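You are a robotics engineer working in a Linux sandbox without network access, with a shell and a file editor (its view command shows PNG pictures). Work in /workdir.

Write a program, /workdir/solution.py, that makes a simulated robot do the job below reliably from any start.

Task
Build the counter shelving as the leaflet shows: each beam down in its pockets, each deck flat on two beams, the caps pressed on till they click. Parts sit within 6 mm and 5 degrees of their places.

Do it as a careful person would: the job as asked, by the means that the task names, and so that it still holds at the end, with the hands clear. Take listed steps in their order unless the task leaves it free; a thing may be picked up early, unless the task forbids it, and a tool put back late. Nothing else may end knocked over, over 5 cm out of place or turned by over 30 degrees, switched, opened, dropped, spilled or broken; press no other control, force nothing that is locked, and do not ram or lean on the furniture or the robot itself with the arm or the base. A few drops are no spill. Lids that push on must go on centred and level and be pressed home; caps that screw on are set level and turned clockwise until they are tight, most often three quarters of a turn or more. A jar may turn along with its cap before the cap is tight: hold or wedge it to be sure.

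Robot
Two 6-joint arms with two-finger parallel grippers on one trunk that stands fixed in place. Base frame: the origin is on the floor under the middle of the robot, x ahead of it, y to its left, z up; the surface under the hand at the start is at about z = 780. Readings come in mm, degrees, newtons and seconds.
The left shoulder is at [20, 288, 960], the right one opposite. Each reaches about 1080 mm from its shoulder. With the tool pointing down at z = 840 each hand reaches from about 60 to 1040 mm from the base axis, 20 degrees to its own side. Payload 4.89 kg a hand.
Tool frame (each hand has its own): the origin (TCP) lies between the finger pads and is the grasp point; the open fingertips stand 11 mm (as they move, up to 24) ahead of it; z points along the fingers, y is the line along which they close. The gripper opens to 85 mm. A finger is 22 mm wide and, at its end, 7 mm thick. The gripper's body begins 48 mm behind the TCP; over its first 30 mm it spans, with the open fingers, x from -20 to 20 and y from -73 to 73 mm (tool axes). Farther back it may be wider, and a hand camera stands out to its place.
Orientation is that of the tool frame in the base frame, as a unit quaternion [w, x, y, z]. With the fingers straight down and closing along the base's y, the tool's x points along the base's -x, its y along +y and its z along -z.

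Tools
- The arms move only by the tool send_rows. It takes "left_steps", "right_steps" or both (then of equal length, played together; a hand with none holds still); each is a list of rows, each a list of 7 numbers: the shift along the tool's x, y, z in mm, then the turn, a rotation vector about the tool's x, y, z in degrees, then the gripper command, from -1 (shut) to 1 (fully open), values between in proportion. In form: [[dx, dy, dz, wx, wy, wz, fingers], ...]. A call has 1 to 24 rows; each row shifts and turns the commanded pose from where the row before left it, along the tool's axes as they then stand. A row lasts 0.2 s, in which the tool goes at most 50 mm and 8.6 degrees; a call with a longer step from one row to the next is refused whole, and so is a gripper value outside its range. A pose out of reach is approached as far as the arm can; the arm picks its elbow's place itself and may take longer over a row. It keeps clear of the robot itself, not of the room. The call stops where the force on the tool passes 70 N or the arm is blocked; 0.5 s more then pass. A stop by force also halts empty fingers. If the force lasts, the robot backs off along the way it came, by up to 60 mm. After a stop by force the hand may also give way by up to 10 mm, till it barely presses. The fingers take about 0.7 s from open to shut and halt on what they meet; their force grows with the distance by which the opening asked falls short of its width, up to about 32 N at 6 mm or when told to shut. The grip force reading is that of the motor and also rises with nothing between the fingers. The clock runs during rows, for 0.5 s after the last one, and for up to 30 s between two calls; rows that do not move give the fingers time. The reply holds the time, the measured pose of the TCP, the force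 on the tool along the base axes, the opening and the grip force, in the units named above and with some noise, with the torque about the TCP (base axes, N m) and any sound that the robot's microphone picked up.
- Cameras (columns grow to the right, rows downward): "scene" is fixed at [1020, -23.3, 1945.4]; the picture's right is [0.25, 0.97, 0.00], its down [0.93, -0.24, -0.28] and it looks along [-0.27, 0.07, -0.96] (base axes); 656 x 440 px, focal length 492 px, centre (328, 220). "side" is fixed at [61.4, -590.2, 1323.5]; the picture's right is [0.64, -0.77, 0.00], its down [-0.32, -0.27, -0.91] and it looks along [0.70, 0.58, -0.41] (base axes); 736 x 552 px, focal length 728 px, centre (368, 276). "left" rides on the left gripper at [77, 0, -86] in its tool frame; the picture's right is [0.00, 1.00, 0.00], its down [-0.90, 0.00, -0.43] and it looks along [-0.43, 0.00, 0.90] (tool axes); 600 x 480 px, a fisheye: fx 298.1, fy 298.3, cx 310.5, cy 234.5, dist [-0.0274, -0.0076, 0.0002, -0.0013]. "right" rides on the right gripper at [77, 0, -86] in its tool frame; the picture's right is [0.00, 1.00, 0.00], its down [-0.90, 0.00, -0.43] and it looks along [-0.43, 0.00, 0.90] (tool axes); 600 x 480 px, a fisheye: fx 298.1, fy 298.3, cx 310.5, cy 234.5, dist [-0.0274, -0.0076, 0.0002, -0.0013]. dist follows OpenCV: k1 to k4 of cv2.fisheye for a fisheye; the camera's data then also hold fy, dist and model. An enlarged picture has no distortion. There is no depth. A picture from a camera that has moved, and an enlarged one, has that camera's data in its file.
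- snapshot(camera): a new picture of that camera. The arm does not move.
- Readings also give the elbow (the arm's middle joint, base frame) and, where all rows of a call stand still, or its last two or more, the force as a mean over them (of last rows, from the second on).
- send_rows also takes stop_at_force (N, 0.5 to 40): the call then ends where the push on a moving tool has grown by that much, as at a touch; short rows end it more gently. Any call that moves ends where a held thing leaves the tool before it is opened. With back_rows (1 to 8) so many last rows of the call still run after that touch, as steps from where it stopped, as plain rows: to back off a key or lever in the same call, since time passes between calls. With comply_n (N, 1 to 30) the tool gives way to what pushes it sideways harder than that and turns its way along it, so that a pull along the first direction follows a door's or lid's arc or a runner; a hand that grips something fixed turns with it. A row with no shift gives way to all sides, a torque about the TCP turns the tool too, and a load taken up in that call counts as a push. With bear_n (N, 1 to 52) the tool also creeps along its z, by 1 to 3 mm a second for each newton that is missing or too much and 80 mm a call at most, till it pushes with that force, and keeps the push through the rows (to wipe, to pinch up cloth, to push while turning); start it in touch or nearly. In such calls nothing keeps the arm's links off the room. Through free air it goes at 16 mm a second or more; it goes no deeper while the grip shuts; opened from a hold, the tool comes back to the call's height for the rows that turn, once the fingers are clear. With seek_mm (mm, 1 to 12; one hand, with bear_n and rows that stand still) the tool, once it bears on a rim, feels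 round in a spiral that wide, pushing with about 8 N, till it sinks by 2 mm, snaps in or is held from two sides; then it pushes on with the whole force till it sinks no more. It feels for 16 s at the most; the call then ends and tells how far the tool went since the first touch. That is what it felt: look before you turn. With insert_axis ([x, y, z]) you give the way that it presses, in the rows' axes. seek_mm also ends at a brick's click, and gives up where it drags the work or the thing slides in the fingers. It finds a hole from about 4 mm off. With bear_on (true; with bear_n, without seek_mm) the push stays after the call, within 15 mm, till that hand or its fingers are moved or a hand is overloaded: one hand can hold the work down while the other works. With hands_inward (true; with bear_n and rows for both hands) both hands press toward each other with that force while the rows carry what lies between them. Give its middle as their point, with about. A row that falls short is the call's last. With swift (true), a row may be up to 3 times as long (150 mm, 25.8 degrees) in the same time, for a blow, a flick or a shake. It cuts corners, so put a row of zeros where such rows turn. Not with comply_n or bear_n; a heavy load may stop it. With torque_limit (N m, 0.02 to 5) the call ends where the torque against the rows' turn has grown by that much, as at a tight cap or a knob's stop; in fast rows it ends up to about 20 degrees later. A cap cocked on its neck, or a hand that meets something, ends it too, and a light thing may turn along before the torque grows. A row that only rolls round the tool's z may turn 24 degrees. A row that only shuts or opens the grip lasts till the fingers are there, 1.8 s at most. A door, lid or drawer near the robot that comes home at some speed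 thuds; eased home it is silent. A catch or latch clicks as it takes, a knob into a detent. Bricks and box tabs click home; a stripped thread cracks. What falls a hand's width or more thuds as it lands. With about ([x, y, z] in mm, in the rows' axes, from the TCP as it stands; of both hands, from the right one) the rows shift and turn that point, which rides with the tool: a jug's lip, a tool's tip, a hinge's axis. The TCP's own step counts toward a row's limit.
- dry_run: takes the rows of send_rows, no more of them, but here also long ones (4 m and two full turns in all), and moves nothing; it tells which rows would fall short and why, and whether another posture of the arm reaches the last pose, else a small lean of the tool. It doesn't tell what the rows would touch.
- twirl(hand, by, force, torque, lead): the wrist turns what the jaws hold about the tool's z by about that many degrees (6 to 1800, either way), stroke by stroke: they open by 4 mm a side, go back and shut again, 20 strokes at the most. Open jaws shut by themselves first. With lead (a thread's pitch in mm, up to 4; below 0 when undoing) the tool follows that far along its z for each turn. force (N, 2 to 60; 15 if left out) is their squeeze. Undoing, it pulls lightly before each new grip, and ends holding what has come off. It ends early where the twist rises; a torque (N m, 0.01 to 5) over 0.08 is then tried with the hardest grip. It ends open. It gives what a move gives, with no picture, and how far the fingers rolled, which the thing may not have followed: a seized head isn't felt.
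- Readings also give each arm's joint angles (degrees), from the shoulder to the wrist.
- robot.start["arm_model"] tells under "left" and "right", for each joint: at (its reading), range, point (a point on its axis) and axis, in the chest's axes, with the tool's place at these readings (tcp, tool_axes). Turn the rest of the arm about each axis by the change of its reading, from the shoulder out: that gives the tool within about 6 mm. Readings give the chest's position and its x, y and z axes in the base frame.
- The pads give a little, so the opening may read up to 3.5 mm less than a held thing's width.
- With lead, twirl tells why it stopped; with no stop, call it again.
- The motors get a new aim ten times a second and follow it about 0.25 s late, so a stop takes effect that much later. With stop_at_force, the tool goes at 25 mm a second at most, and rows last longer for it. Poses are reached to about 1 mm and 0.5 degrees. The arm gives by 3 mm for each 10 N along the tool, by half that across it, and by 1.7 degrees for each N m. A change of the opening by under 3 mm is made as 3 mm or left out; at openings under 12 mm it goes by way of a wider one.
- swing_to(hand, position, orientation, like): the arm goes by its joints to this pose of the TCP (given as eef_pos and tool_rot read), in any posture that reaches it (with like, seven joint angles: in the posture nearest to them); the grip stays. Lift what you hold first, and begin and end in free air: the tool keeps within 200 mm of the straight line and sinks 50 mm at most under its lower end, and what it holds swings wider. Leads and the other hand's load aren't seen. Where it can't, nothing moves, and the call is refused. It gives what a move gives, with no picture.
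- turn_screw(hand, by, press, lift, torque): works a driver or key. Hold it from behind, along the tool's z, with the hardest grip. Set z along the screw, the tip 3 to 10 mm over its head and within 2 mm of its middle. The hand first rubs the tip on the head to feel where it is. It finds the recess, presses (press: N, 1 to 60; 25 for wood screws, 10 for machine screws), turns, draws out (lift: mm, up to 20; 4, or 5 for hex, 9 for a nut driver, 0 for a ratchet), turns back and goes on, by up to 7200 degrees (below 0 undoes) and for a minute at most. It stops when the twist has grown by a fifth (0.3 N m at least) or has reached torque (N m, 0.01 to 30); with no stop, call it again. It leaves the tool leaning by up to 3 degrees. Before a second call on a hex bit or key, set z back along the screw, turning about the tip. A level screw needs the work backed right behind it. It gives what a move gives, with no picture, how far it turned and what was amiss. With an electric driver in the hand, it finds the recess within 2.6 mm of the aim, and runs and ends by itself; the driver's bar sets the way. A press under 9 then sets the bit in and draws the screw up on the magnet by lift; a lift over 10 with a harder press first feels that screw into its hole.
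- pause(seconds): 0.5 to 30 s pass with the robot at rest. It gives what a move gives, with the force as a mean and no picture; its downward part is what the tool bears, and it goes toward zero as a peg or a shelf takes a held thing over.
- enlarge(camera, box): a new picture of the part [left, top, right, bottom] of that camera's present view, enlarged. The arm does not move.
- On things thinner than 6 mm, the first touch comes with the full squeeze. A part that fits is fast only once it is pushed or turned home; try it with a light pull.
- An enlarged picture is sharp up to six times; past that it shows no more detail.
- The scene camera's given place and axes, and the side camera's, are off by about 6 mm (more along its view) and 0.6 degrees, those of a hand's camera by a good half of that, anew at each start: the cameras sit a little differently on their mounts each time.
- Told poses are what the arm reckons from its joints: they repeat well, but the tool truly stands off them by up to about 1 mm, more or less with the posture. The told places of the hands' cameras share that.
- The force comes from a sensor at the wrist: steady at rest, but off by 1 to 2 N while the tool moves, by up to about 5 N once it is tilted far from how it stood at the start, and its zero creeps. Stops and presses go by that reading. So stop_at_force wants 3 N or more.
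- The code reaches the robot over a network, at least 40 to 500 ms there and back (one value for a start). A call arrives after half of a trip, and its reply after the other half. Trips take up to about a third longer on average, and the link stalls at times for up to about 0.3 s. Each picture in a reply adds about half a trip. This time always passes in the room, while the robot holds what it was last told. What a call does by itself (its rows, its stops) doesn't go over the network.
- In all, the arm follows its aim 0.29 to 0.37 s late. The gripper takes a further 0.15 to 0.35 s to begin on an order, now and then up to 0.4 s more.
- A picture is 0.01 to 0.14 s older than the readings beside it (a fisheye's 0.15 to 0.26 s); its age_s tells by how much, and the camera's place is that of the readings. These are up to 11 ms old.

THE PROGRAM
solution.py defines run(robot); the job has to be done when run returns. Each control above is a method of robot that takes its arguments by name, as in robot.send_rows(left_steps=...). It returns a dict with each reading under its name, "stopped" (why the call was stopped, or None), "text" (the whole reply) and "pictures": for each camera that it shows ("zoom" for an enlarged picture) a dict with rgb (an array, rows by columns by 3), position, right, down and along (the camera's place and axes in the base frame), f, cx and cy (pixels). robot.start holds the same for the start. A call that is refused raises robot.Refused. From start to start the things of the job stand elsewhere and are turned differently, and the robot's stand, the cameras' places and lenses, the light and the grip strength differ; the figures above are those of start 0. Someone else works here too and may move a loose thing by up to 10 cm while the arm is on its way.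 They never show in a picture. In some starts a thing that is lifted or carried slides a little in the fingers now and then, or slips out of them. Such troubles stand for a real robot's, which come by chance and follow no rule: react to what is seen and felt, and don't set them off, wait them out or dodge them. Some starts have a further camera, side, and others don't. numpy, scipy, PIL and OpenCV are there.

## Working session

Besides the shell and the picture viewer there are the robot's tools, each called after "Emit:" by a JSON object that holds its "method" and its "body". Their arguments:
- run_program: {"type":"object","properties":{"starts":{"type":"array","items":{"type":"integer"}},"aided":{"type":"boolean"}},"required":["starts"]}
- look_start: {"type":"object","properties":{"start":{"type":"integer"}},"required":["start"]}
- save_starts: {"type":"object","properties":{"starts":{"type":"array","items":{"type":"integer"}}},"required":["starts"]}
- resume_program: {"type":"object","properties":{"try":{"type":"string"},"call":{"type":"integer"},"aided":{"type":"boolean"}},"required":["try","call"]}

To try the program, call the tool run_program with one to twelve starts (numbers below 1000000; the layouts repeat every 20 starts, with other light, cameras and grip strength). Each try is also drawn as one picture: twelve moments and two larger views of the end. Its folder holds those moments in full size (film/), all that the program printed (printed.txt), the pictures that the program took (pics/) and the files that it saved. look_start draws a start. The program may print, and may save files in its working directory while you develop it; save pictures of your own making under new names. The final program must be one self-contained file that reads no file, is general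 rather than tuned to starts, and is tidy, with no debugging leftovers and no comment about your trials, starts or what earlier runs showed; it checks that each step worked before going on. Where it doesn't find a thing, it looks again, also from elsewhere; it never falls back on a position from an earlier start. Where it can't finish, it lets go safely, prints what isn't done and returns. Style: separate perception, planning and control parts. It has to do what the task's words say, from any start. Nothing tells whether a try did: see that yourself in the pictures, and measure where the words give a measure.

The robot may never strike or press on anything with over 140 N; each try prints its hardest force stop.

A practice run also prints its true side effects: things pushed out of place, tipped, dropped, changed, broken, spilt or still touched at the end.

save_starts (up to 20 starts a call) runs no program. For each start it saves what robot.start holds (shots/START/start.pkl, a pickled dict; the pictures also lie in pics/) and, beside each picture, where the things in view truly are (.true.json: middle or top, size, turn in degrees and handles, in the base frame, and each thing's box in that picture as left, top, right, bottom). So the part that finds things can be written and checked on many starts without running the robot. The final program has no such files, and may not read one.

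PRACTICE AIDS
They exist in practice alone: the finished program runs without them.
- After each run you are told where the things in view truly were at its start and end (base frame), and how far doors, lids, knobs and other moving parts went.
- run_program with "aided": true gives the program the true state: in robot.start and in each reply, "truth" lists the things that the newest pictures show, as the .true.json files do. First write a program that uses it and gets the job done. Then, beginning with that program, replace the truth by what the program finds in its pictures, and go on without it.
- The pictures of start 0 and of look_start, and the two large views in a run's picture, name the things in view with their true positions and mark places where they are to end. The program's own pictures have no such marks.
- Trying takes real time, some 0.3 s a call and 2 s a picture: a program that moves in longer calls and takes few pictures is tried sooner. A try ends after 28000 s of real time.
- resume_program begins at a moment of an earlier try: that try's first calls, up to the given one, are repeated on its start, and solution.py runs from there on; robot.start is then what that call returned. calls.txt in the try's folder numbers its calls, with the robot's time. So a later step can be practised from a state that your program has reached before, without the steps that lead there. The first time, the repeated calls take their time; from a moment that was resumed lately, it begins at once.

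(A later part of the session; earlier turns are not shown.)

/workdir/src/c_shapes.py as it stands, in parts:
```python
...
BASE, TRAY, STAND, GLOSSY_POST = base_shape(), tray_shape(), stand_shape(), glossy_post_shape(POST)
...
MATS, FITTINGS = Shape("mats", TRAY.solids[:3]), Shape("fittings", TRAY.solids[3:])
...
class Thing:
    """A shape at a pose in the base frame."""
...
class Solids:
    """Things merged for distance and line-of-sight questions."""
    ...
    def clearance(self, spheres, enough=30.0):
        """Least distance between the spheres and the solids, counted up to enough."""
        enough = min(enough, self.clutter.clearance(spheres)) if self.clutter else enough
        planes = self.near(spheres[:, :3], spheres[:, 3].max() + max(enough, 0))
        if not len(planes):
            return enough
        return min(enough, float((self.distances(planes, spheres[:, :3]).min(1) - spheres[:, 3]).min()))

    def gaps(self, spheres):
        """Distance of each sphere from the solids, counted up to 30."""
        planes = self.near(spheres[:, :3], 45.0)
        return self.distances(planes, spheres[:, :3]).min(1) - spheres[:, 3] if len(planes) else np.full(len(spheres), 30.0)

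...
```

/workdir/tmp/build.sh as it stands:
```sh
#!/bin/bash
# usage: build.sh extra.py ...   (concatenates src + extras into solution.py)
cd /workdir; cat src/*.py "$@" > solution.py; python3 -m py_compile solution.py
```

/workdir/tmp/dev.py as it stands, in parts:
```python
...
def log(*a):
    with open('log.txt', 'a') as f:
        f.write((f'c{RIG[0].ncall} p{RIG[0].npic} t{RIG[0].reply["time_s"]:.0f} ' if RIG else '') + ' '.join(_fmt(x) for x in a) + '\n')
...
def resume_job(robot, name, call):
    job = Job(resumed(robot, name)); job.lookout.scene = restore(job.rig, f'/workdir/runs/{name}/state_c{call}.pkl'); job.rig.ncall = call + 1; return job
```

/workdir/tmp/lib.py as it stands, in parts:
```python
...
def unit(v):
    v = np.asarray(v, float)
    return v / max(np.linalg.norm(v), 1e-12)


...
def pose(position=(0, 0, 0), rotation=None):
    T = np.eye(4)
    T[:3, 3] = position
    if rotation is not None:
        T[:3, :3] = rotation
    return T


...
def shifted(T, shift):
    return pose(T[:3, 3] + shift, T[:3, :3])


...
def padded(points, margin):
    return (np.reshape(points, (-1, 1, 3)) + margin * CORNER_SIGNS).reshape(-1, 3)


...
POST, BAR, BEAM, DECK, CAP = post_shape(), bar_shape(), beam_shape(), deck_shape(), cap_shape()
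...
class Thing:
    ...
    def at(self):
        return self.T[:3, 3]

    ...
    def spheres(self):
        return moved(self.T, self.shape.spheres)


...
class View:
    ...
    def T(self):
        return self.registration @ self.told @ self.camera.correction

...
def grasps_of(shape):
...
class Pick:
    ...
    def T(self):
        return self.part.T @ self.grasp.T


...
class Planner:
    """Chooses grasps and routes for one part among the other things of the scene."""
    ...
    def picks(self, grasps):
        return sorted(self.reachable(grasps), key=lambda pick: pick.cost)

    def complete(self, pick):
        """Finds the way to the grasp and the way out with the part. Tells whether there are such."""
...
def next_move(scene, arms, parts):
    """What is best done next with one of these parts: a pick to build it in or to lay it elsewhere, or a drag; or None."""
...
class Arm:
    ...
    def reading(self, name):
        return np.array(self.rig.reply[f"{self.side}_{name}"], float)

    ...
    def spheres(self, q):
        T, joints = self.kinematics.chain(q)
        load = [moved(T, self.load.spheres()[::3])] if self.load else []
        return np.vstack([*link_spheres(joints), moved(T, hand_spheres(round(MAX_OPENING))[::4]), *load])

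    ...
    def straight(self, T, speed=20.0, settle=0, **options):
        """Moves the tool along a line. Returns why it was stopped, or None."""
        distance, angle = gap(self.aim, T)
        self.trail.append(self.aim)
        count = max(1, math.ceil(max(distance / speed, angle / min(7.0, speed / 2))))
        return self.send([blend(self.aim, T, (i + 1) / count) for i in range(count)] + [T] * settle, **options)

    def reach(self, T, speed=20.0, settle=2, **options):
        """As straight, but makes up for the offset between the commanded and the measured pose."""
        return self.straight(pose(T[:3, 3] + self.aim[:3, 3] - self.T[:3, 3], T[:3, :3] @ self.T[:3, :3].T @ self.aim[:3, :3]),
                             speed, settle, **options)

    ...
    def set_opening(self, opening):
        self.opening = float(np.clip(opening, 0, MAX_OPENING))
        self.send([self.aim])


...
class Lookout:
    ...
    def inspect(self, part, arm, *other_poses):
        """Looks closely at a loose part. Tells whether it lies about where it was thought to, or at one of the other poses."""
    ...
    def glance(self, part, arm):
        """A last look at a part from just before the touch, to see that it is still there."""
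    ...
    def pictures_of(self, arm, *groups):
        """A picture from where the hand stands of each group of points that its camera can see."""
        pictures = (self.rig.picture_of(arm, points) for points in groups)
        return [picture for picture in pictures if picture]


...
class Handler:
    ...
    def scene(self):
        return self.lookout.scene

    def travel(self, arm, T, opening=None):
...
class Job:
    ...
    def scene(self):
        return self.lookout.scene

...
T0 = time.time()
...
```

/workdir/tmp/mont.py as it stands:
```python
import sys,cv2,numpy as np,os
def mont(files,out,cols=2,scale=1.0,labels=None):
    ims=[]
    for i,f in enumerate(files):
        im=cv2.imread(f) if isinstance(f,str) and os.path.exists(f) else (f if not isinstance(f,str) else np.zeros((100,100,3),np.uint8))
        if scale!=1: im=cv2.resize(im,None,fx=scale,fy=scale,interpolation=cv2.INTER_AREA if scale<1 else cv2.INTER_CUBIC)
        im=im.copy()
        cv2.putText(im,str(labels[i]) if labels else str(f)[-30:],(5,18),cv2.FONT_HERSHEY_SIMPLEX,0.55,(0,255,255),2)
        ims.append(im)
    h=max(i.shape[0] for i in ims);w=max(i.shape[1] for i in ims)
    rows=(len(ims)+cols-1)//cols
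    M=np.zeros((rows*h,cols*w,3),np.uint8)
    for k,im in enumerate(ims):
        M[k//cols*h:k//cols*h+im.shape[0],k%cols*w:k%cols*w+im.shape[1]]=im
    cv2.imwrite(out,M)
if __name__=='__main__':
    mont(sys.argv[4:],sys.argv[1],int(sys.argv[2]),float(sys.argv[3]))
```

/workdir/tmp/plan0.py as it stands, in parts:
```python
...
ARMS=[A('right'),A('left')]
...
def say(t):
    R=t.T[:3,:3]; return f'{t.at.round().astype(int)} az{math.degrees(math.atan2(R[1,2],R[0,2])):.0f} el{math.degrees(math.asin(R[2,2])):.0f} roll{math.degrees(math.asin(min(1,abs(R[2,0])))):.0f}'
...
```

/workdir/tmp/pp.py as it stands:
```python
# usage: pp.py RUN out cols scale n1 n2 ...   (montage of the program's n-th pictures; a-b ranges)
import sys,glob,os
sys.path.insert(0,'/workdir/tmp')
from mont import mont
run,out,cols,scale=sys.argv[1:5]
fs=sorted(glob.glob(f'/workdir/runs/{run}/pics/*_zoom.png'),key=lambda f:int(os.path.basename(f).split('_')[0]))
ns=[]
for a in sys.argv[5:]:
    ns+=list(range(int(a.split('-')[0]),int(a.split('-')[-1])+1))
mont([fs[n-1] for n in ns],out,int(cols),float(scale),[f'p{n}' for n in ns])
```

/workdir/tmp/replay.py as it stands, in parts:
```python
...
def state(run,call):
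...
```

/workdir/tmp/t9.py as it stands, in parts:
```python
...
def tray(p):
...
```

```bash
cd /workdir; grep -n -E "MOVE|TROUBLE|shut|approach|lifted|CHECKPOINT|push|touch" runs/030_start105/log.txt | cut -c1-210 | sed -n '10,90p'
```

```text
34:c82 p30 t201 lifted 19.9 [0.50 1.50 -2.40]
53:c99 p38 t229 CHECKPOINT built 2 real 336 cpu 42 MB 671
55:c105 p40 t255 MOVE Pick post [866.9 -395.9 797.6 90.9 0.04 0.02] right 77.5 [5.55 20.7 -3.68 92.5 71.0 -71.0]
57:c111 p41 t276 approach None [0.48 0.34 -0.47 0.29 0.14 -0.11] [0.80 -0.30 -1.00]
58:c112 p41 t278 shut 22.1 20 [-3.50 0.10 0.80] 36.9
59:c117 p41 t287 TROUBLE the right hand met something
60:c117 p41 t287 CHECKPOINT built 2 real 407 cpu 59 MB 671
63:c127 p46 t313 MOVE Pick post [979.1 -166.6 789.3 88.6 23.1 21.7] right 80.0 [-5.55 20.7 -21.7 67.4 87.9 -51.7]
65:c132 p47 t325 approach None [0.20 0.03 -0.37 0.05 0.20 0.08] [0.20 -1.20 2.10]
66:c133 p47 t326 shut 20.4 20 [-0.10 -0.30 5.00] 37.3
67:c134 p47 t330 lifted 20.4 [0.00 -0.70 -2.30]
109:c161 p61 t369 CHECKPOINT built 3 real 528 cpu 72 MB 671
111:c167 p63 t392 MOVE Pick post [867.0 -396.0 796.8 91.5 0.05 0.07] right 77.5 [5.55 20.7 -3.68 67.4 -87.9 51.7]
113:c172 p64 t406 approach None [0.65 -0.01 -0.58 0.01 -0.28 0.14] [0.60 -1.40 -0.30]
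114:c173 p64 t408 shut 22.5 20 [-4.80 -0.90 1.00] 36.8
115:c179 p64 t419 TROUBLE the right hand met something
116:c179 p64 t419 CHECKPOINT built 3 real 586 cpu 83 MB 671
119:c189 p69 t442 MOVE Pick post [867.1 -395.8 797.0 91.4 -0.70 0.80] right 78.2 [0.00 19.4 -19.0 75.7 58.1 -58.1]
121:c195 p70 t461 approach None [-0.10 -0.30 0.03 -0.11 -0.50 0.20] [0.50 0.40 0.50]
122:c196 p70 t463 shut 26.0 20 [1.30 0.60 -0.20] 37.2
123:c199 p70 t470 TROUBLE the fingers didn't shut on a post
124:c199 p70 t470 CHECKPOINT built 3 real 640 cpu 95 MB 671
127:c209 p75 t493 MOVE Pick post [866.7 -396.4 796.4 91.6 -0.02 0.03] right 78.2 [0.00 19.4 -19.0 61.5 -80.2 80.2]
129:c215 p76 t512 approach None [0.21 0.01 -0.60 -0.14 0.05 0.25] [0.20 0.30 0.10]
130:c216 p76 t515 shut 26.0 20 [-1.70 1.70 -0.20] 37.8
131:c219 p76 t521 TROUBLE the fingers didn't shut on a post
132:c219 p76 t521 CHECKPOINT built 3 real 694 cpu 106 MB 671
135:c229 p81 t542 MOVE Pick post [866.9 -395.9 796.6 91.7 -0.90 0.85] right 78.9 [0.00 19.4 -19.0 61.5 80.2 -80.2]
137:c235 p82 t561 approach None [0.37 0.68 0.02 0.47 0.27 0.36] [0.10 0.90 0.00]
138:c236 p82 t563 shut 25.6 20 [-2.30 0.10 0.60] 36.7
139:c239 p82 t570 TROUBLE the fingers didn't shut on a post
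140:c239 p82 t570 CHECKPOINT built 3 real 748 cpu 118 MB 671
143:c249 p87 t593 MOVE Pick post [867.0 -396.4 796.3 92.1 -0.24 0.46] right 78.9 [0.00 19.4 -19.0 75.7 -58.1 58.1]
145:c255 p88 t612 approach None [-0.75 -0.60 -0.15 -0.16 -0.24 0.32] [0.30 0.20 0.10]
146:c256 p88 t614 shut 25.6 20 [-0.10 0.00 0.10] 37.3
147:c259 p88 t620 TROUBLE the fingers didn't shut on a post
148:c259 p88 t620 CHECKPOINT built 3 real 804 cpu 129 MB 671
151:c269 p93 t642 MOVE Pick post [867.2 -396.0 796.1 92.2 -0.62 0.86] right 79.9 [-3.16 21.6 -30.8 36.5 58.1 -88.2]
153:c275 p94 t660 approach None [0.15 -0.48 -0.01 -0.07 -0.01 0.01] [0.50 2.30 1.40]
154:c276 p94 t662 shut 25.2 20 [5.90 4.70 1.50] 36.8
155:c279 p94 t669 TROUBLE the fingers didn't shut on a post
156:c279 p94 t669 CHECKPOINT built 3 real 860 cpu 140 MB 671
159:c289 p99 t694 MOVE Pick post [866.8 -396.5 795.7 92.6 0.36 -0.12] right 79.2 [3.16 21.6 -30.8 56.0 35.2 -72.9]
161:c294 p100 t710 approach None [0.14 -0.20 -0.60 -0.09 -0.27 0.13] [0.50 1.20 1.50]
162:c295 p100 t712 shut 25.2 20 [-6.90 2.40 2.30] 36.4
163:c298 p100 t719 TROUBLE the fingers didn't shut on a post
164:c298 p100 t719 CHECKPOINT built 3 real 916 cpu 152 MB 671
167:c308 p105 t740 MOVE Pick post [867.0 -396.4 795.1 93.2 -0.10 0.19] right 79.4 [3.16 21.6 -30.8 36.5 -58.1 88.2]
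169:c314 p106 t759 approach None [0.31 0.59 0.19 0.22 -0.40 0.17] [-0.20 1.60 1.20]
170:c315 p106 t761 shut 25.6 20 [-5.10 3.70 1.60] 37.0
171:c318 p106 t768 TROUBLE the fingers didn't shut on a post
172:c318 p106 t768 CHECKPOINT built 3 real 969 cpu 163 MB 671
175:c328 p111 t789 MOVE Pick post [866.7 -396.1 795.6 93.0 0.31 -0.36] right 79.9 [-3.16 21.6 -30.8 56.0 -35.2 72.9]
177:c333 p112 t804 approach None [0.21 0.11 0.26 -0.09 -0.06 0.12] [0.00 2.00 1.70]
178:c334 p112 t806 shut 25.6 20 [4.80 3.20 2.80] 36.5
179:c337 p112 t814 TROUBLE the fingers didn't shut on a post
180:c337 p112 t814 CHECKPOINT built 3 real 1022 cpu 174 MB 671
183:c347 p117 t835 MOVE Pick post [867.0 -395.8 795.2 93.2 0.52 -0.30] right 81.3 [3.16 21.6 -7.21 93.4 -80.2 38.7]
185:c352 p118 t850 approach None [0.17 -0.42 1.03 -0.15 0.10 0.44] [0.40 -1.40 -1.20]
186:c353 p118 t852 shut 26.0 20 [-6.10 -2.70 1.00] 36.9
187:c356 p118 t860 TROUBLE the fingers didn't shut on a post
188:c356 p118 t860 CHECKPOINT built 3 real 1073 cpu 187 MB 671
191:c367 p123 t885 MOVE Pick post [867.2 -396.4 795.2 93.4 0.11 0.21] right 82.6 [-3.16 21.6 -16.2 93.4 80.2 -38.7]
193:c372 p124 t899 approach None [-0.20 0.09 0.23 0.46 0.28 -0.15] [0.50 -1.10 -0.40]
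194:c373 p124 t901 shut 25.6 20 [4.10 -3.00 -0.80] 36.3
195:c376 p124 t908 TROUBLE the fingers didn't shut on a post
196:c376 p124 t908 CHECKPOINT built 3 real 1128 cpu 198 MB 671
199:c386 p129 t930 MOVE Pick post [866.8 -396.4 794.6 93.2 -0.28 0.30] right 82.6 [-3.16 21.6 -16.2 86.6 -100.8 66.4]
201:c392 p130 t948 approach None [0.09 0.11 0.21 -0.02 0.18 -0.31] [-0.60 -0.40 -0.80]
202:c393 p130 t950 shut 25.6 20 [4.80 -2.70 0.30] 36.9
203:c396 p130 t957 TROUBLE the fingers didn't shut on a post
204:c396 p130 t957 CHECKPOINT built 3 real 1180 cpu 210 MB 671
207:c406 p135 t983 CHECKPOINT built 3 real 1221 cpu 230 MB 671
208:c406 p135 t983 MOVE Drag post [866.8 -396.2 794.8 93.2 -0.15 0.10] right 91.9 [838.4 -413.0 794.8 92.6 -12.3 -11.4] False [886.4 -514.6 810.3]
209:c413 p136 t1021 push True [-5.59 -1.29 -0.12] [-62.0 -15.5 0.00] [0.50 1.40 1.20]
211:c419 p138 t1031 CHECKPOINT built 3 real 1280 cpu 242 MB 671
212:c419 p138 t1031 MOVE Drag post [866.7 -395.8 795.2 93.2 0.01 0.00] right 92.0 [838.3 -412.6 795.2 92.6 -12.2 -11.5] False [892.5 -513.2 812.9]
213:c426 p139 t1056 push True [-8.16 -1.78 -0.09] [-66.0 -15.5 0.00] [0.10 1.00 0.30]
215:c432 p141 t1067 CHECKPOINT built 3 real 1329 cpu 253 MB 671
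216:c432 p141 t1067 MOVE Drag post [866.2 -396.2 795.3 93.3 -0.05 -0.05] right 92.1 [837.8 -413.0 795.3 92.7 -12.3 -11.6] False [885.7 -514.6 810.6]
217:c439 p142 t1089 push True [-6.99 -2.30 1.09] [-62.0 -15.5 0.00] [0.40 1.60 1.60]
```

```bash
cd /workdir; grep -n -E "MOVE|TROUBLE|shut|approach|lifted|CHECKPOINT|push|touch|HOOK" runs/030_start105/log.txt | cut -c1-200 | sed -n '91,135p'; python3 tmp/pp.py 030_start105 tmp/m1.png 3 .8 39-41 62-64
```

```text
219:c445 p144 t1099 CHECKPOINT built 3 real 1375 cpu 263 MB 671
220:c445 p144 t1099 MOVE Drag post [866.2 -396.1 794.9 93.2 0.16 -0.21] right 92.1 [837.7 -412.9 794.9 92.7 -12.0 -11.7] False [891.8 -513.5 812.6]
221:c452 p145 t1121 push True [-8.88 -1.46 0.52] [-66.0 -15.5 0.00] [0.60 1.90 -0.30]
223:c458 p147 t1133 CHECKPOINT built 3 real 1419 cpu 271 MB 671
224:c458 p147 t1133 MOVE Pick post [865.2 -396.4 795.1 93.2 0.01 -0.25] right 35.2 [-0.00 21.4 -21.7 80.2 80.2 -61.5]
226:c464 p148 t1147 approach None [-0.60 0.50 0.34 0.10 0.28 -0.32] [0.50 -0.40 -0.20]
227:c465 p148 t1149 shut 19.9 20 [-2.70 -0.40 -0.40] 36.5
228:c470 p148 t1158 TROUBLE the right hand met something
229:c470 p148 t1158 CHECKPOINT built 3 real 1450 cpu 272 MB 671
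232:c480 p153 t1178 CHECKPOINT built 3 real 1481 cpu 282 MB 671
233:c480 p153 t1178 MOVE Drag post [865.2 -396.8 795.0 93.1 0.16 -0.17] right 92.2 [852.9 -404.3 795.0 93.1 -1.03 -1.29] True [861.7 -416.6 827.4]
235:c488 p154 t1211 touch True [-0.50 0.74 -0.56] [0.20 -0.10 0.10]
238:c496 p156 t1224 CHECKPOINT built 3 real 1536 cpu 290 MB 671
239:c496 p156 t1224 MOVE Drag post [865.6 -396.3 795.1 93.2 0.02 -0.08] right 92.2 [853.2 -403.8 795.1 93.2 -1.17 -1.20] True [869.1 -416.0 827.4]
241:c503 p157 t1245 touch True [-0.50 0.09 -0.84] [0.60 -0.40 0.50]
244:c511 p159 t1259 CHECKPOINT built 3 real 1588 cpu 299 MB 671
245:c511 p159 t1259 MOVE Pick post [865.7 -396.3 795.4 93.2 -1.26 1.12] right 83.6 [5.55 20.7 -34.3 67.4 51.7 -87.9]
247:c516 p160 t1277 approach None [-0.01 0.56 -0.66 0.17 -0.12 0.17] [0.70 0.20 1.00]
248:c517 p160 t1279 shut 22.1 20 [-4.60 1.00 2.90] 36.9
249:c522 p160 t1288 TROUBLE the right hand met something
250:c522 p160 t1288 CHECKPOINT built 3 real 1628 cpu 304 MB 671
253:c532 p165 t1313 MOVE Drag post [865.5 -396.7 794.9 93.2 -0.25 0.29] right 92.2 [853.2 -404.2 794.9 93.2 -1.44 -0.84] True [856.7 -413.4 825.2]
255:c540 p166 t1340 touch True [0.58 -0.13 -0.71] [-0.40 0.50 0.90]
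258:c548 p168 t1353 CHECKPOINT built 3 real 1715 cpu 323 MB 671
259:c548 p168 t1353 HOOK PICK [37.0 -0.00 86.3 157.4 0.00 87.3]
261:c552 p170 t1384 MOVE Pick beam [614.7 -278.7 799.4 -0.50 -0.50 90.1] right 21.9 [-92.8 0.00 14.3 157.4 0.00 87.3]
263:c557 p171 t1397 approach None [0.31 -0.62 0.04 -0.25 -0.02 0.17] [-0.20 -2.40 -1.20]
264:c558 p171 t1398 shut 8.00 8 [-0.10 -2.50 -1.40] 37.0
265:c559 p171 t1402 lifted 8.00 [-0.50 -2.30 -2.20]
267:c560 p172 t1402 MOVE Drag post [865.7 -396.1 794.8 0.24 -130.7 123.4] right 0.00 [837.3 -412.9 794.8 -15.9 -122.7 115.8] False [855.4 -473.3 972.9]
269:c568 p173 t1427 push False [-61.7 -15.5 0.00] [-62.0 -15.5 0.00] [0.60 0.20 -1.20]
275:c582 p177 t1459 CHECKPOINT built 3 real 1869 cpu 358 MB 671
276:c582 p177 t1459 MOVE Pick post [864.9 -396.4 795.5 0.55 -130.4 123.3] right 60.2 [0.00 -21.4 -21.7 -80.2 80.2 61.5]
278:c588 p178 t1473 approach None [-0.12 0.12 -0.32 -0.46 -0.06 0.30] [1.00 -0.20 -0.60]
279:c589 p178 t1474 shut 19.9 20 [-2.10 -0.20 -0.70] 36.4
280:c594 p178 t1484 TROUBLE the right hand met something
281:c594 p178 t1484 CHECKPOINT built 3 real 1898 cpu 360 MB 671
284:c604 p183 t1504 CHECKPOINT built 3 real 1928 cpu 369 MB 671
285:c604 p183 t1504 MOVE Drag post [865.4 -396.8 794.8 0.19 -130.7 123.5] right 92.1 [853.0 -404.4 794.8 -1.47 -130.0 122.8] True [862.7 -410.1 825.1]
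287:c612 p184 t1536 touch True [0.22 0.02 -0.15] [-0.30 -0.20 0.70]
290:c620 p186 t1550 CHECKPOINT built 3 real 1987 cpu 377 MB 671
291:c620 p186 t1550 MOVE Drag post [865.5 -396.4 795.0 0.56 -130.6 123.2] right 92.1 [853.2 -403.9 795.0 -1.10 -129.8 122.5] True [857.3 -412.5 825.3]
293:c627 p187 t1572 touch True [-0.15 0.35 -0.76] [-0.40 -0.80 0.60]
296:c635 p189 t1586 CHECKPOINT built 3 real 2038 cpu 386 MB 671
297:c635 p189 t1586 MOVE Pick post [865.3 -396.3 795.1 0.60 -130.6 123.2] right 63.0 [-0.00 -21.6 -15.8 -90.7 -90.7 -52.4]
```

View /workdir/tmp/m1.png

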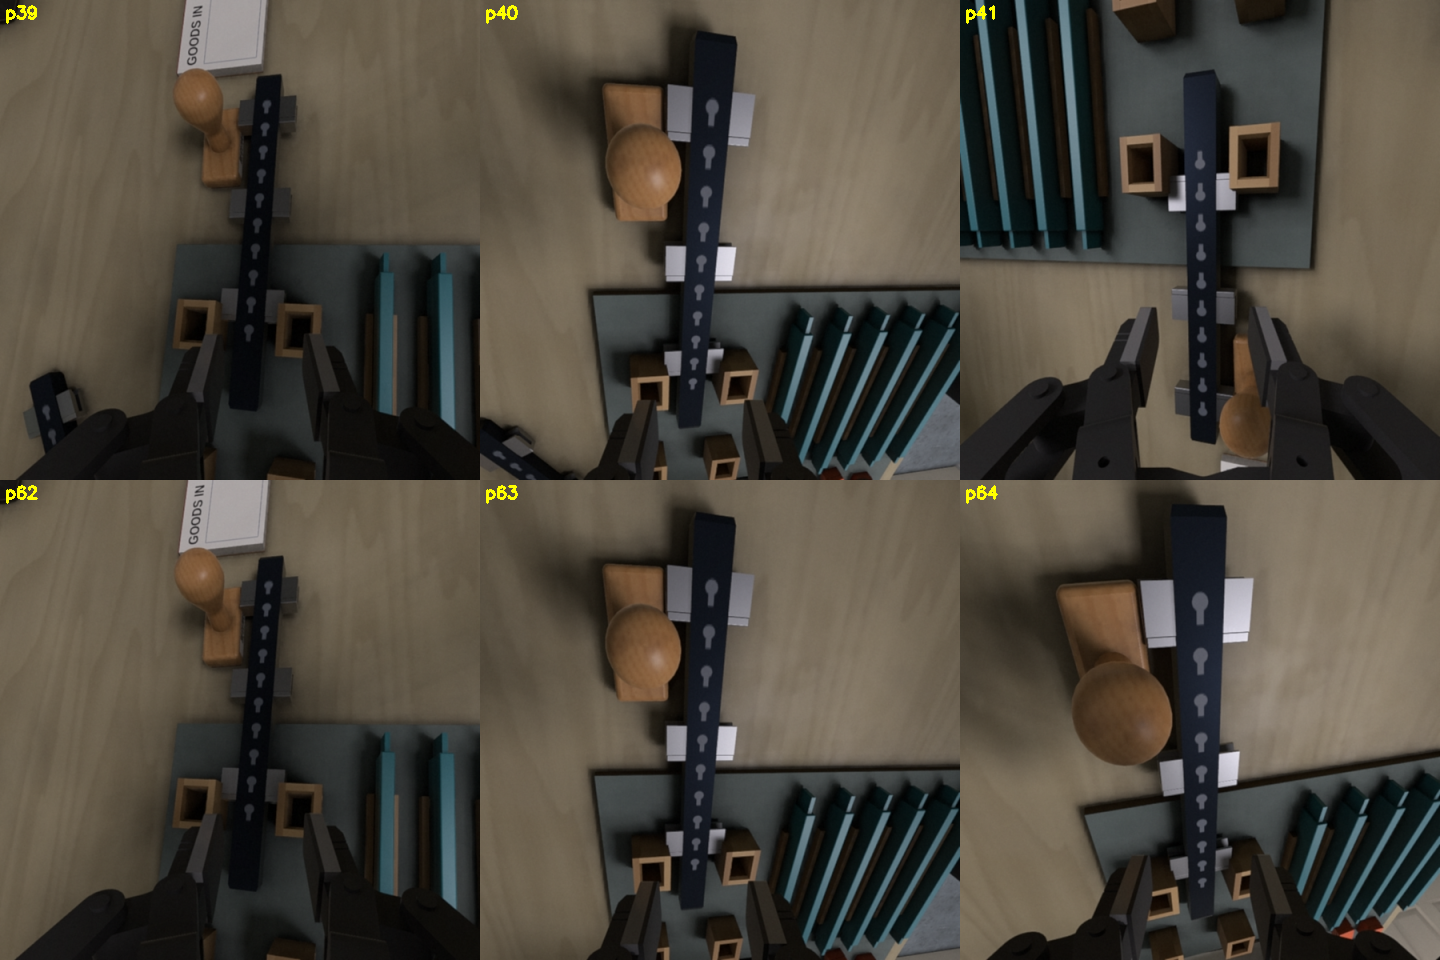

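```bash
cd /workdir; cat > tmp/e41.py <<'E'
def run(robot):
    job = resume_job(robot, '030_start105', 99); lo, h = job.lookout, job.handler; arm = job.rig.arms['right']
    part = min((t for t in job.scene.loose if t.shape is POST), key=lambda t: t.at[1])
    lo.inspect(part, arm)
    pl = Planner(job.scene, part, [arm]); picks = pl.picks(grasps_of(POST))
    for p in picks[:8]: log('pick', p.grasp.T, p.cost, pl.complete(p), p.back)
    pick = next(p for p in picks if p.back is not None and p.grasp.width == 20)
    h.travel(arm, shifted(pick.T, pick.back), pick.opening); lo.glance(part, arm); T = pick.T
    arm.reach(shifted(T, 28 * unit(pick.back)), 14.0); arm.reach(T, 5.0, stop_at_force=6); arm.set_opening(0)
    log('shut', arm.width, arm.force); S = arm.aim; P0 = arm.T[:3, 3]; along = part.T[:3, 2]
    for d in range(3, 31, 3):
        st = arm.straight(shifted(S, d * along), 3.0, 2)
        log('along', d, st, arm.T[:3, 3] - P0, arm.force, arm.width)
        if st or np.linalg.norm(arm.force) > 45 or (arm.T[:3, 3] - P0) @ along > 14: break
    lo.pictures_of(arm, padded(part.spheres()[:, :3], 20))
    S = arm.T
    for d in range(3, 31, 3):
        st = arm.straight(shifted(S, d * Z), 3.0, 2)
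        log('up', d, st, arm.T[:3, 3] - P0, arm.force, arm.reading('wrist_torque'), arm.width)
        if st or np.linalg.norm(arm.force) > 45: break
    lo.pictures_of(arm, padded(part.spheres()[:, :3], 20))
E
tmp/build.sh tmp/dev.py tmp/e41.py
```

```text
(no output)
```

Emit:
{"method": "resume_program", "body": {"try": "030_start105", "call": 99}}

```text
start 105: the program ran to its end; ended at 298 s after 35 calls; force stops 0; side effects: post is still touched; picture: runs/032_start105/film.png
truly, at the start (base frame, mm): shelving post middle [855.0, -207.0, 913.0], turned -53.0 degrees; shelving post middle [972.0, -381.0, 787.0], turned 8.0 degrees; shelving post middle [865.0, -397.0, 798.0], turned -2.0 degrees; shelving post middle [978.0, -168.0, 789.0], turned 28.0 degrees; shelving beam middle [780.0, -280.0, 799.0], turned -90.0 degrees; shelving beam middle [747.0, -280.0, 799.0], turned -90.0 degrees; shelving beam middle [714.0, -280.0, 799.0], turned -90.0 degrees; shelving beam middle [681.0, -280.0, 799.0], turned -90.0 degrees; shelving beam middle [648.0, -280.0, 799.0], turned -90.0 degrees; shelving beam middle [615.0, -280.0, 799.0], turned -90.0 degrees; shelving deck middle [626.0, 381.0, 806.0], turned -78.0 degrees; shelving deck middle [765.0, 375.0, 806.0], turned -90.0 degrees; shelving deck middle [958.0, 402.0, 803.0], turned -7.0 degrees; post cap middle [606.0, 224.0, 797.0], turned -3.0 degrees; post cap middle [700.0, 232.0, 797.0], turned -90.0 degrees; post cap middle [635.0, -132.0, 797.0], turned -90.0 degrees
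truly, at the end (base frame, mm): shelving post middle [692.0, 146.0, 929.0], turned -91.0 degrees; shelving post middle [687.0, -74.0, 929.0], turned 89.0 degrees; shelving post middle [864.0, -413.0, 823.0], turned -1.0 degrees; shelving post middle [977.0, -169.0, 789.0], turned 29.0 degrees; shelving beam middle [779.0, -294.0, 814.0], turned -91.0 degrees; shelving beam middle [746.0, -294.0, 811.0], turned -91.0 degrees; shelving beam middle [713.0, -294.0, 809.0], turned -91.0 degrees; shelving beam middle [680.0, -293.0, 806.0], turned -91.0 degrees; shelving beam middle [647.0, -293.0, 803.0], turned -91.0 degrees; shelving beam middle [614.0, -293.0, 801.0], turned -91.0 degrees; shelving deck middle [631.0, 369.0, 809.0], turned -78.0 degrees; shelving deck middle [770.0, 361.0, 820.0], turned -91.0 degrees; shelving deck middle [966.0, 392.0, 821.0], turned -2.0 degrees; post cap middle [611.0, 212.0, 798.0], turned -3.0 degrees; post cap middle [704.0, 219.0, 805.0], turned -91.0 degrees; post cap middle [636.0, -145.0, 800.0], turned -91.0 degrees
```

```bash
cd /workdir; cut -c1-200 runs/032_start105/log.txt
```

```text
c106 p2 t247 inspect post [866.9 -395.9 798.1] [0.70 0.69 0.67] [[0.76 0.48] [0.77 0.61] [0.77 179.6]]
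c106 p2 t247 pick [-0.00 16.4 -3.68 80.2 80.2 -61.5] 1.95 False [-0.17 -19.2 67.3]
c106 p2 t247 pick [-0.00 16.4 -3.68 80.2 -80.2 61.5] 1.95 False [-0.17 -19.2 67.3]
c106 p2 t247 pick [-0.00 19.4 -10.0 69.3 69.3 -69.3] 4.50 False [-0.20 -1.08 70.0]
c106 p2 t247 pick [-0.00 19.4 -10.0 69.3 -69.3 69.3] 4.50 False [-0.20 -1.08 70.0]
c106 p2 t247 pick [-0.00 21.4 -16.3 58.1 58.1 -75.7] 4.95 False [-0.22 17.1 67.9]
c106 p2 t247 pick [-0.00 21.4 -16.3 58.1 -58.1 75.7] 4.95 False [-0.22 17.1 67.9]
c106 p2 t247 pick [-0.00 21.4 -3.68 80.2 80.2 -61.5] 4.95 False [-0.17 -19.2 67.3]
c106 p2 t247 pick [-0.00 21.4 -3.68 80.2 -80.2 61.5] 4.95 False [-0.17 -19.2 67.3]
c110 p3 t260 glance 0.77 108.0 [0.19 -0.58 -0.01] 0.10
c113 p3 t267 shut 19.9 [-0.50 0.10 0.90]
c114 p3 t269 along 3 None [0.00 0.00 -0.20] [0.70 6.60 0.10] 19.9
c115 p3 t270 along 6 None [0.00 -0.20 -0.30] [-0.30 13.0 0.00] 19.9
c116 p3 t272 along 9 None [0.00 -0.40 -0.50] [-1.00 17.6 0.30] 19.9
c117 p3 t274 along 12 None [0.10 -0.30 -0.20] [1.60 24.6 0.20] 19.9
c118 p3 t275 along 15 None [-0.50 -1.90 -0.40] [-2.00 28.3 0.40] 19.9
c119 p3 t277 along 18 None [-1.20 -4.60 -0.50] [-5.20 29.3 -0.70] 19.9
c120 p3 t278 along 21 None [-1.40 -11.3 -0.40] [-6.40 20.3 -0.60] 19.9
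c121 p3 t280 along 24 None [-1.30 -11.5 -0.50] [-7.10 26.5 1.10] 19.9
c122 p3 t282 along 27 None [-0.90 -17.0 -0.60] [-6.40 20.8 0.50] 19.9
c124 p4 t284 up 3 None [-1.00 -17.0 -0.30] [5.50 2.40 -1.40] [-0.05 -0.15 -0.08] 19.9
c125 p4 t286 up 6 None [-0.90 -16.9 0.10] [7.20 1.00 -6.10] [-0.25 -0.36 -0.19] 19.9
c126 p4 t287 up 9 None [-1.90 -17.2 0.70] [7.70 0.50 -11.4] [-0.44 -0.18 -0.11] 19.9
c127 p4 t289 up 12 None [-2.60 -17.7 1.50] [4.60 -0.50 -15.8] [-0.41 -0.14 -0.12] 19.9
c128 p4 t290 up 15 None [-2.80 -17.6 3.90] [3.20 -1.00 -18.8] [-0.31 -0.18 -0.14] 19.9
c129 p4 t292 up 18 None [-3.20 -17.7 6.50] [3.30 -1.10 -19.7] [-0.30 -0.21 -0.13] 19.9
c130 p4 t293 up 21 None [-3.60 -17.6 12.4] [-2.00 -1.50 -21.1] [-0.34 -0.26 -0.11] 19.9
c131 p4 t295 up 24 None [-3.20 -17.7 16.2] [-1.90 -2.50 -20.6] [-0.22 -0.42 -0.05] 20.4
c132 p4 t296 up 27 None [-3.20 -17.3 24.9] [-2.30 1.10 -20.8] [-0.16 -0.49 0.01] 20.8
c133 p4 t298 up 30 None [-2.70 -16.7 27.2] [-3.20 0.50 -21.2] [-0.08 -0.64 0.00] 20.8
```

View /workdir/runs/032_start105/film.png

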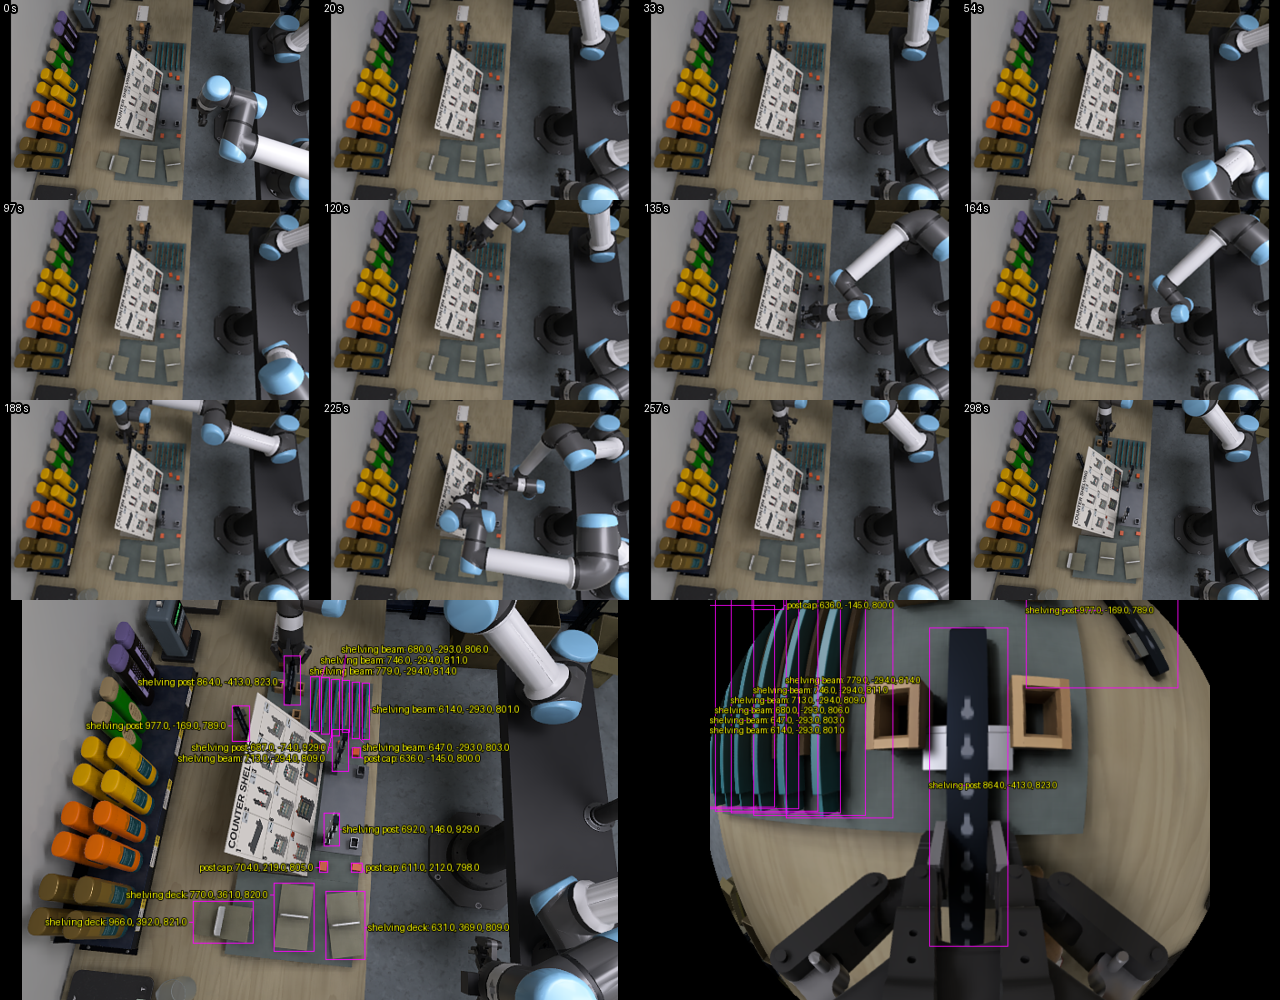

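```bash
cd /workdir
cd tmp; sed -n '/^def tray_shape/,/^STAND_HALF/p' ../src/c_shapes.py; cat > w18.py <<'E'
from replay import *
sc,cams=state('030_start105',99); p=min((t for t in sc.loose if t.shape is POST), key=lambda t: t.at[1]); T0=p.T
fit_=Solids([Thing(FITTINGS,sc.tray.T)])
for d in(0,8,12,16,20,25,30,-30,-40,-50):
    p.T=T0@pose(d*Z); pl=Planner(sc,p,ARMS); picks=pl.picks(grasps_of(POST))
    print(d,'fit gap',round(fit_.clearance(p.spheres()),1),'clutter',[round(sc.clutter.gaps(p.spheres()+(0,0,h,0)).min(),1) for h in(0,15,30,45,60)],len(picks),sorted({k.grasp.spot[2] for k in picks}),[len(k.lifts) for k in picks[:6] if pl.complete(k) or 1],flush=True)
    m=next_move(sc,ARMS,[p]); print('   ',m and (type(m).__name__,m.cost,m.grasp.T[:3,3].round(1) if isinstance(m,Pick) else say(Thing(POST,m.end))))
E
python3 w18.py
```

```text
def tray_shape():
    """The U-shaped mat with its beam rails and post holders. Origin on its top, under the base."""
    front, bay, back, inner, outer = -62.0, 85.0, 278.0, 217.7, 440.0
    mats = [block((front, back), (s * inner, s * outer), (-MAT_THICKNESS, 0)) for s in (-1, 1)]
    mats.append(block((front, bay), (-inner, inner), (-MAT_THICKNESS, 0)))
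    rails = [box(2, 60, (0, 8)) + (-42.5 + 33.06 * k + s * 7.3, -329.5, 0) for k in range(6) for s in (-1, 1)]
    holders = [box(13.5, 16.3, (0, 30)) + (x, y, 0) for x in (175, 242.5) for y in (-274.3, -374.2)]
    shape = Shape("tray", mats + rails + holders, 23.0, [np.eye(3)])
    rim = [(front, -outer), (back, -outer), (back, -inner), (bay, -inner), (bay, inner), (back, inner), (back, outer), (front, outer)]
    for a, b in zip(rim, rim[1:] + rim[:1]):
        out = unit(np.cross((*np.subtract(b, a), 0), Z))
        for z, face in ((0, Z), (-MAT_THICKNESS, -Z)):
            shape.line((*a, z), (*b, z), face, out, out, 0.8 * TEAL + 0.3 * DARK, True)
    shape.spacing = 7.0
    for holder in holders:
        shape.outline(holder, ORANGE)
    return shape


STAND_HALF_WIDTH, STAND_PANEL, STAND_FOLD = 210.0, 299.0, rot(Y, -60.4)
0 fit gap -1.8 clutter [np.float64(1.3), np.float64(3.9), np.float64(1.3), np.float64(-3.0), np.float64(0.3)] 36 [np.float64(-28.0), np.float64(-19.0), np.float64(-10.0)] [0, 0, 0, 0, 0, 0]
    ('Pick', np.float64(77.55), array([  5.5,  20.7, -16.3]))
8 fit gap -0.8 clutter [np.float64(5.0), np.float64(5.0), np.float64(5.0), np.float64(-3.0), np.float64(0.3)] 38 [np.float64(-28.0), np.float64(-19.0), np.float64(-10.0)] [0, 0, 0, 0, 0, 0]
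    ('Pick', np.float64(77.55), array([  5.5,  20.7, -16.3]))
12 fit gap 2.2 clutter [np.float64(5.0), np.float64(5.0), np.float64(5.0), np.float64(-3.0), np.float64(0.3)] 38 [np.float64(-28.0), np.float64(-19.0), np.float64(-10.0)] [2, 2, 0, 0, 0, 0]
    ('Pick', np.float64(6.783361834284153), array([-0. , 16.4, -3.7]))
16 fit gap 5.9 clutter [np.float64(1.3), np.float64(1.3), np.float64(1.3), np.float64(-3.0), np.float64(0.3)] 40 [np.float64(-28.0), np.float64(-19.0), np.float64(-10.0)] [2, 2, 2, 2, 2, 2]
    ('Pick', np.float64(8.133048940265065), array([ -0. ,  16.4, -12.7]))
20 fit gap 9.7 clutter [np.float64(1.3), np.float64(1.3), np.float64(1.3), np.float64(-3.0), np.float64(0.3)] 42 [np.float64(-28.0), np.float64(-19.0), np.float64(-10.0)] [2, 2, 2, 2, 0, 0]
    ('Pick', np.float64(8.133048940265065), array([ -0. ,  16.4, -12.7]))
25 fit gap 10.2 clutter [np.float64(-2.0), np.float64(-3.0), np.float64(-3.0), np.float64(-3.0), np.float64(0.3)] 44 [np.float64(-28.0), np.float64(-19.0), np.float64(-10.0)] [0, 0, 0, 0, 0, 0]
    ('Drag', np.float64(90.35129546809195), '[ 740 -494  798] az-130 el-1 roll0')
30 fit gap 10.2 clutter [np.float64(-2.0), np.float64(-3.0), np.float64(-3.0), np.float64(-3.0), np.float64(-2.0)] 42 [np.float64(-28.0), np.float64(-19.0), np.float64(-10.0)] [0, 0, 0, 0, 0, 0]
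    ('Drag', np.float64(90.4575630384135), '[ 751 -492  798] az-128 el-1 roll0')
-30 fit gap -1.8 clutter [np.float64(-2.0), np.float64(-2.0), np.float64(-2.0), np.float64(-3.0), np.float64(-2.0)] 38 [np.float64(-19.0), np.float64(-10.0), np.float64(47.0), np.float64(56.0), np.float64(65.0)] [3, 3, 3, 3, 0, 0]
    ('Pick', np.float64(8.736859727786388), array([ 0. , 21.6,  2.2]))
-40 fit gap -1.2 clutter [np.float64(-2.0), np.float64(-2.0), np.float64(-2.0), np.float64(-3.0), np.float64(-2.0)] 40 [np.float64(47.0), np.float64(56.0), np.float64(65.0)] [2, 2, 2, 2, 2, 2]
    ('Pick', np.float64(29.65), array([ 0. , 14.4, 47. ]))
-50 fit gap 7.0 clutter [np.float64(-2.0), np.float64(-2.0), np.float64(-2.0), np.float64(-3.0), np.float64(0.3)] 44 [np.float64(47.0), np.float64(56.0), np.float64(65.0)] [2, 2, 2, 2, 2, 2]
    ('Pick', np.float64(30.1), array([ 0. , 16.4, 53.3]))
```

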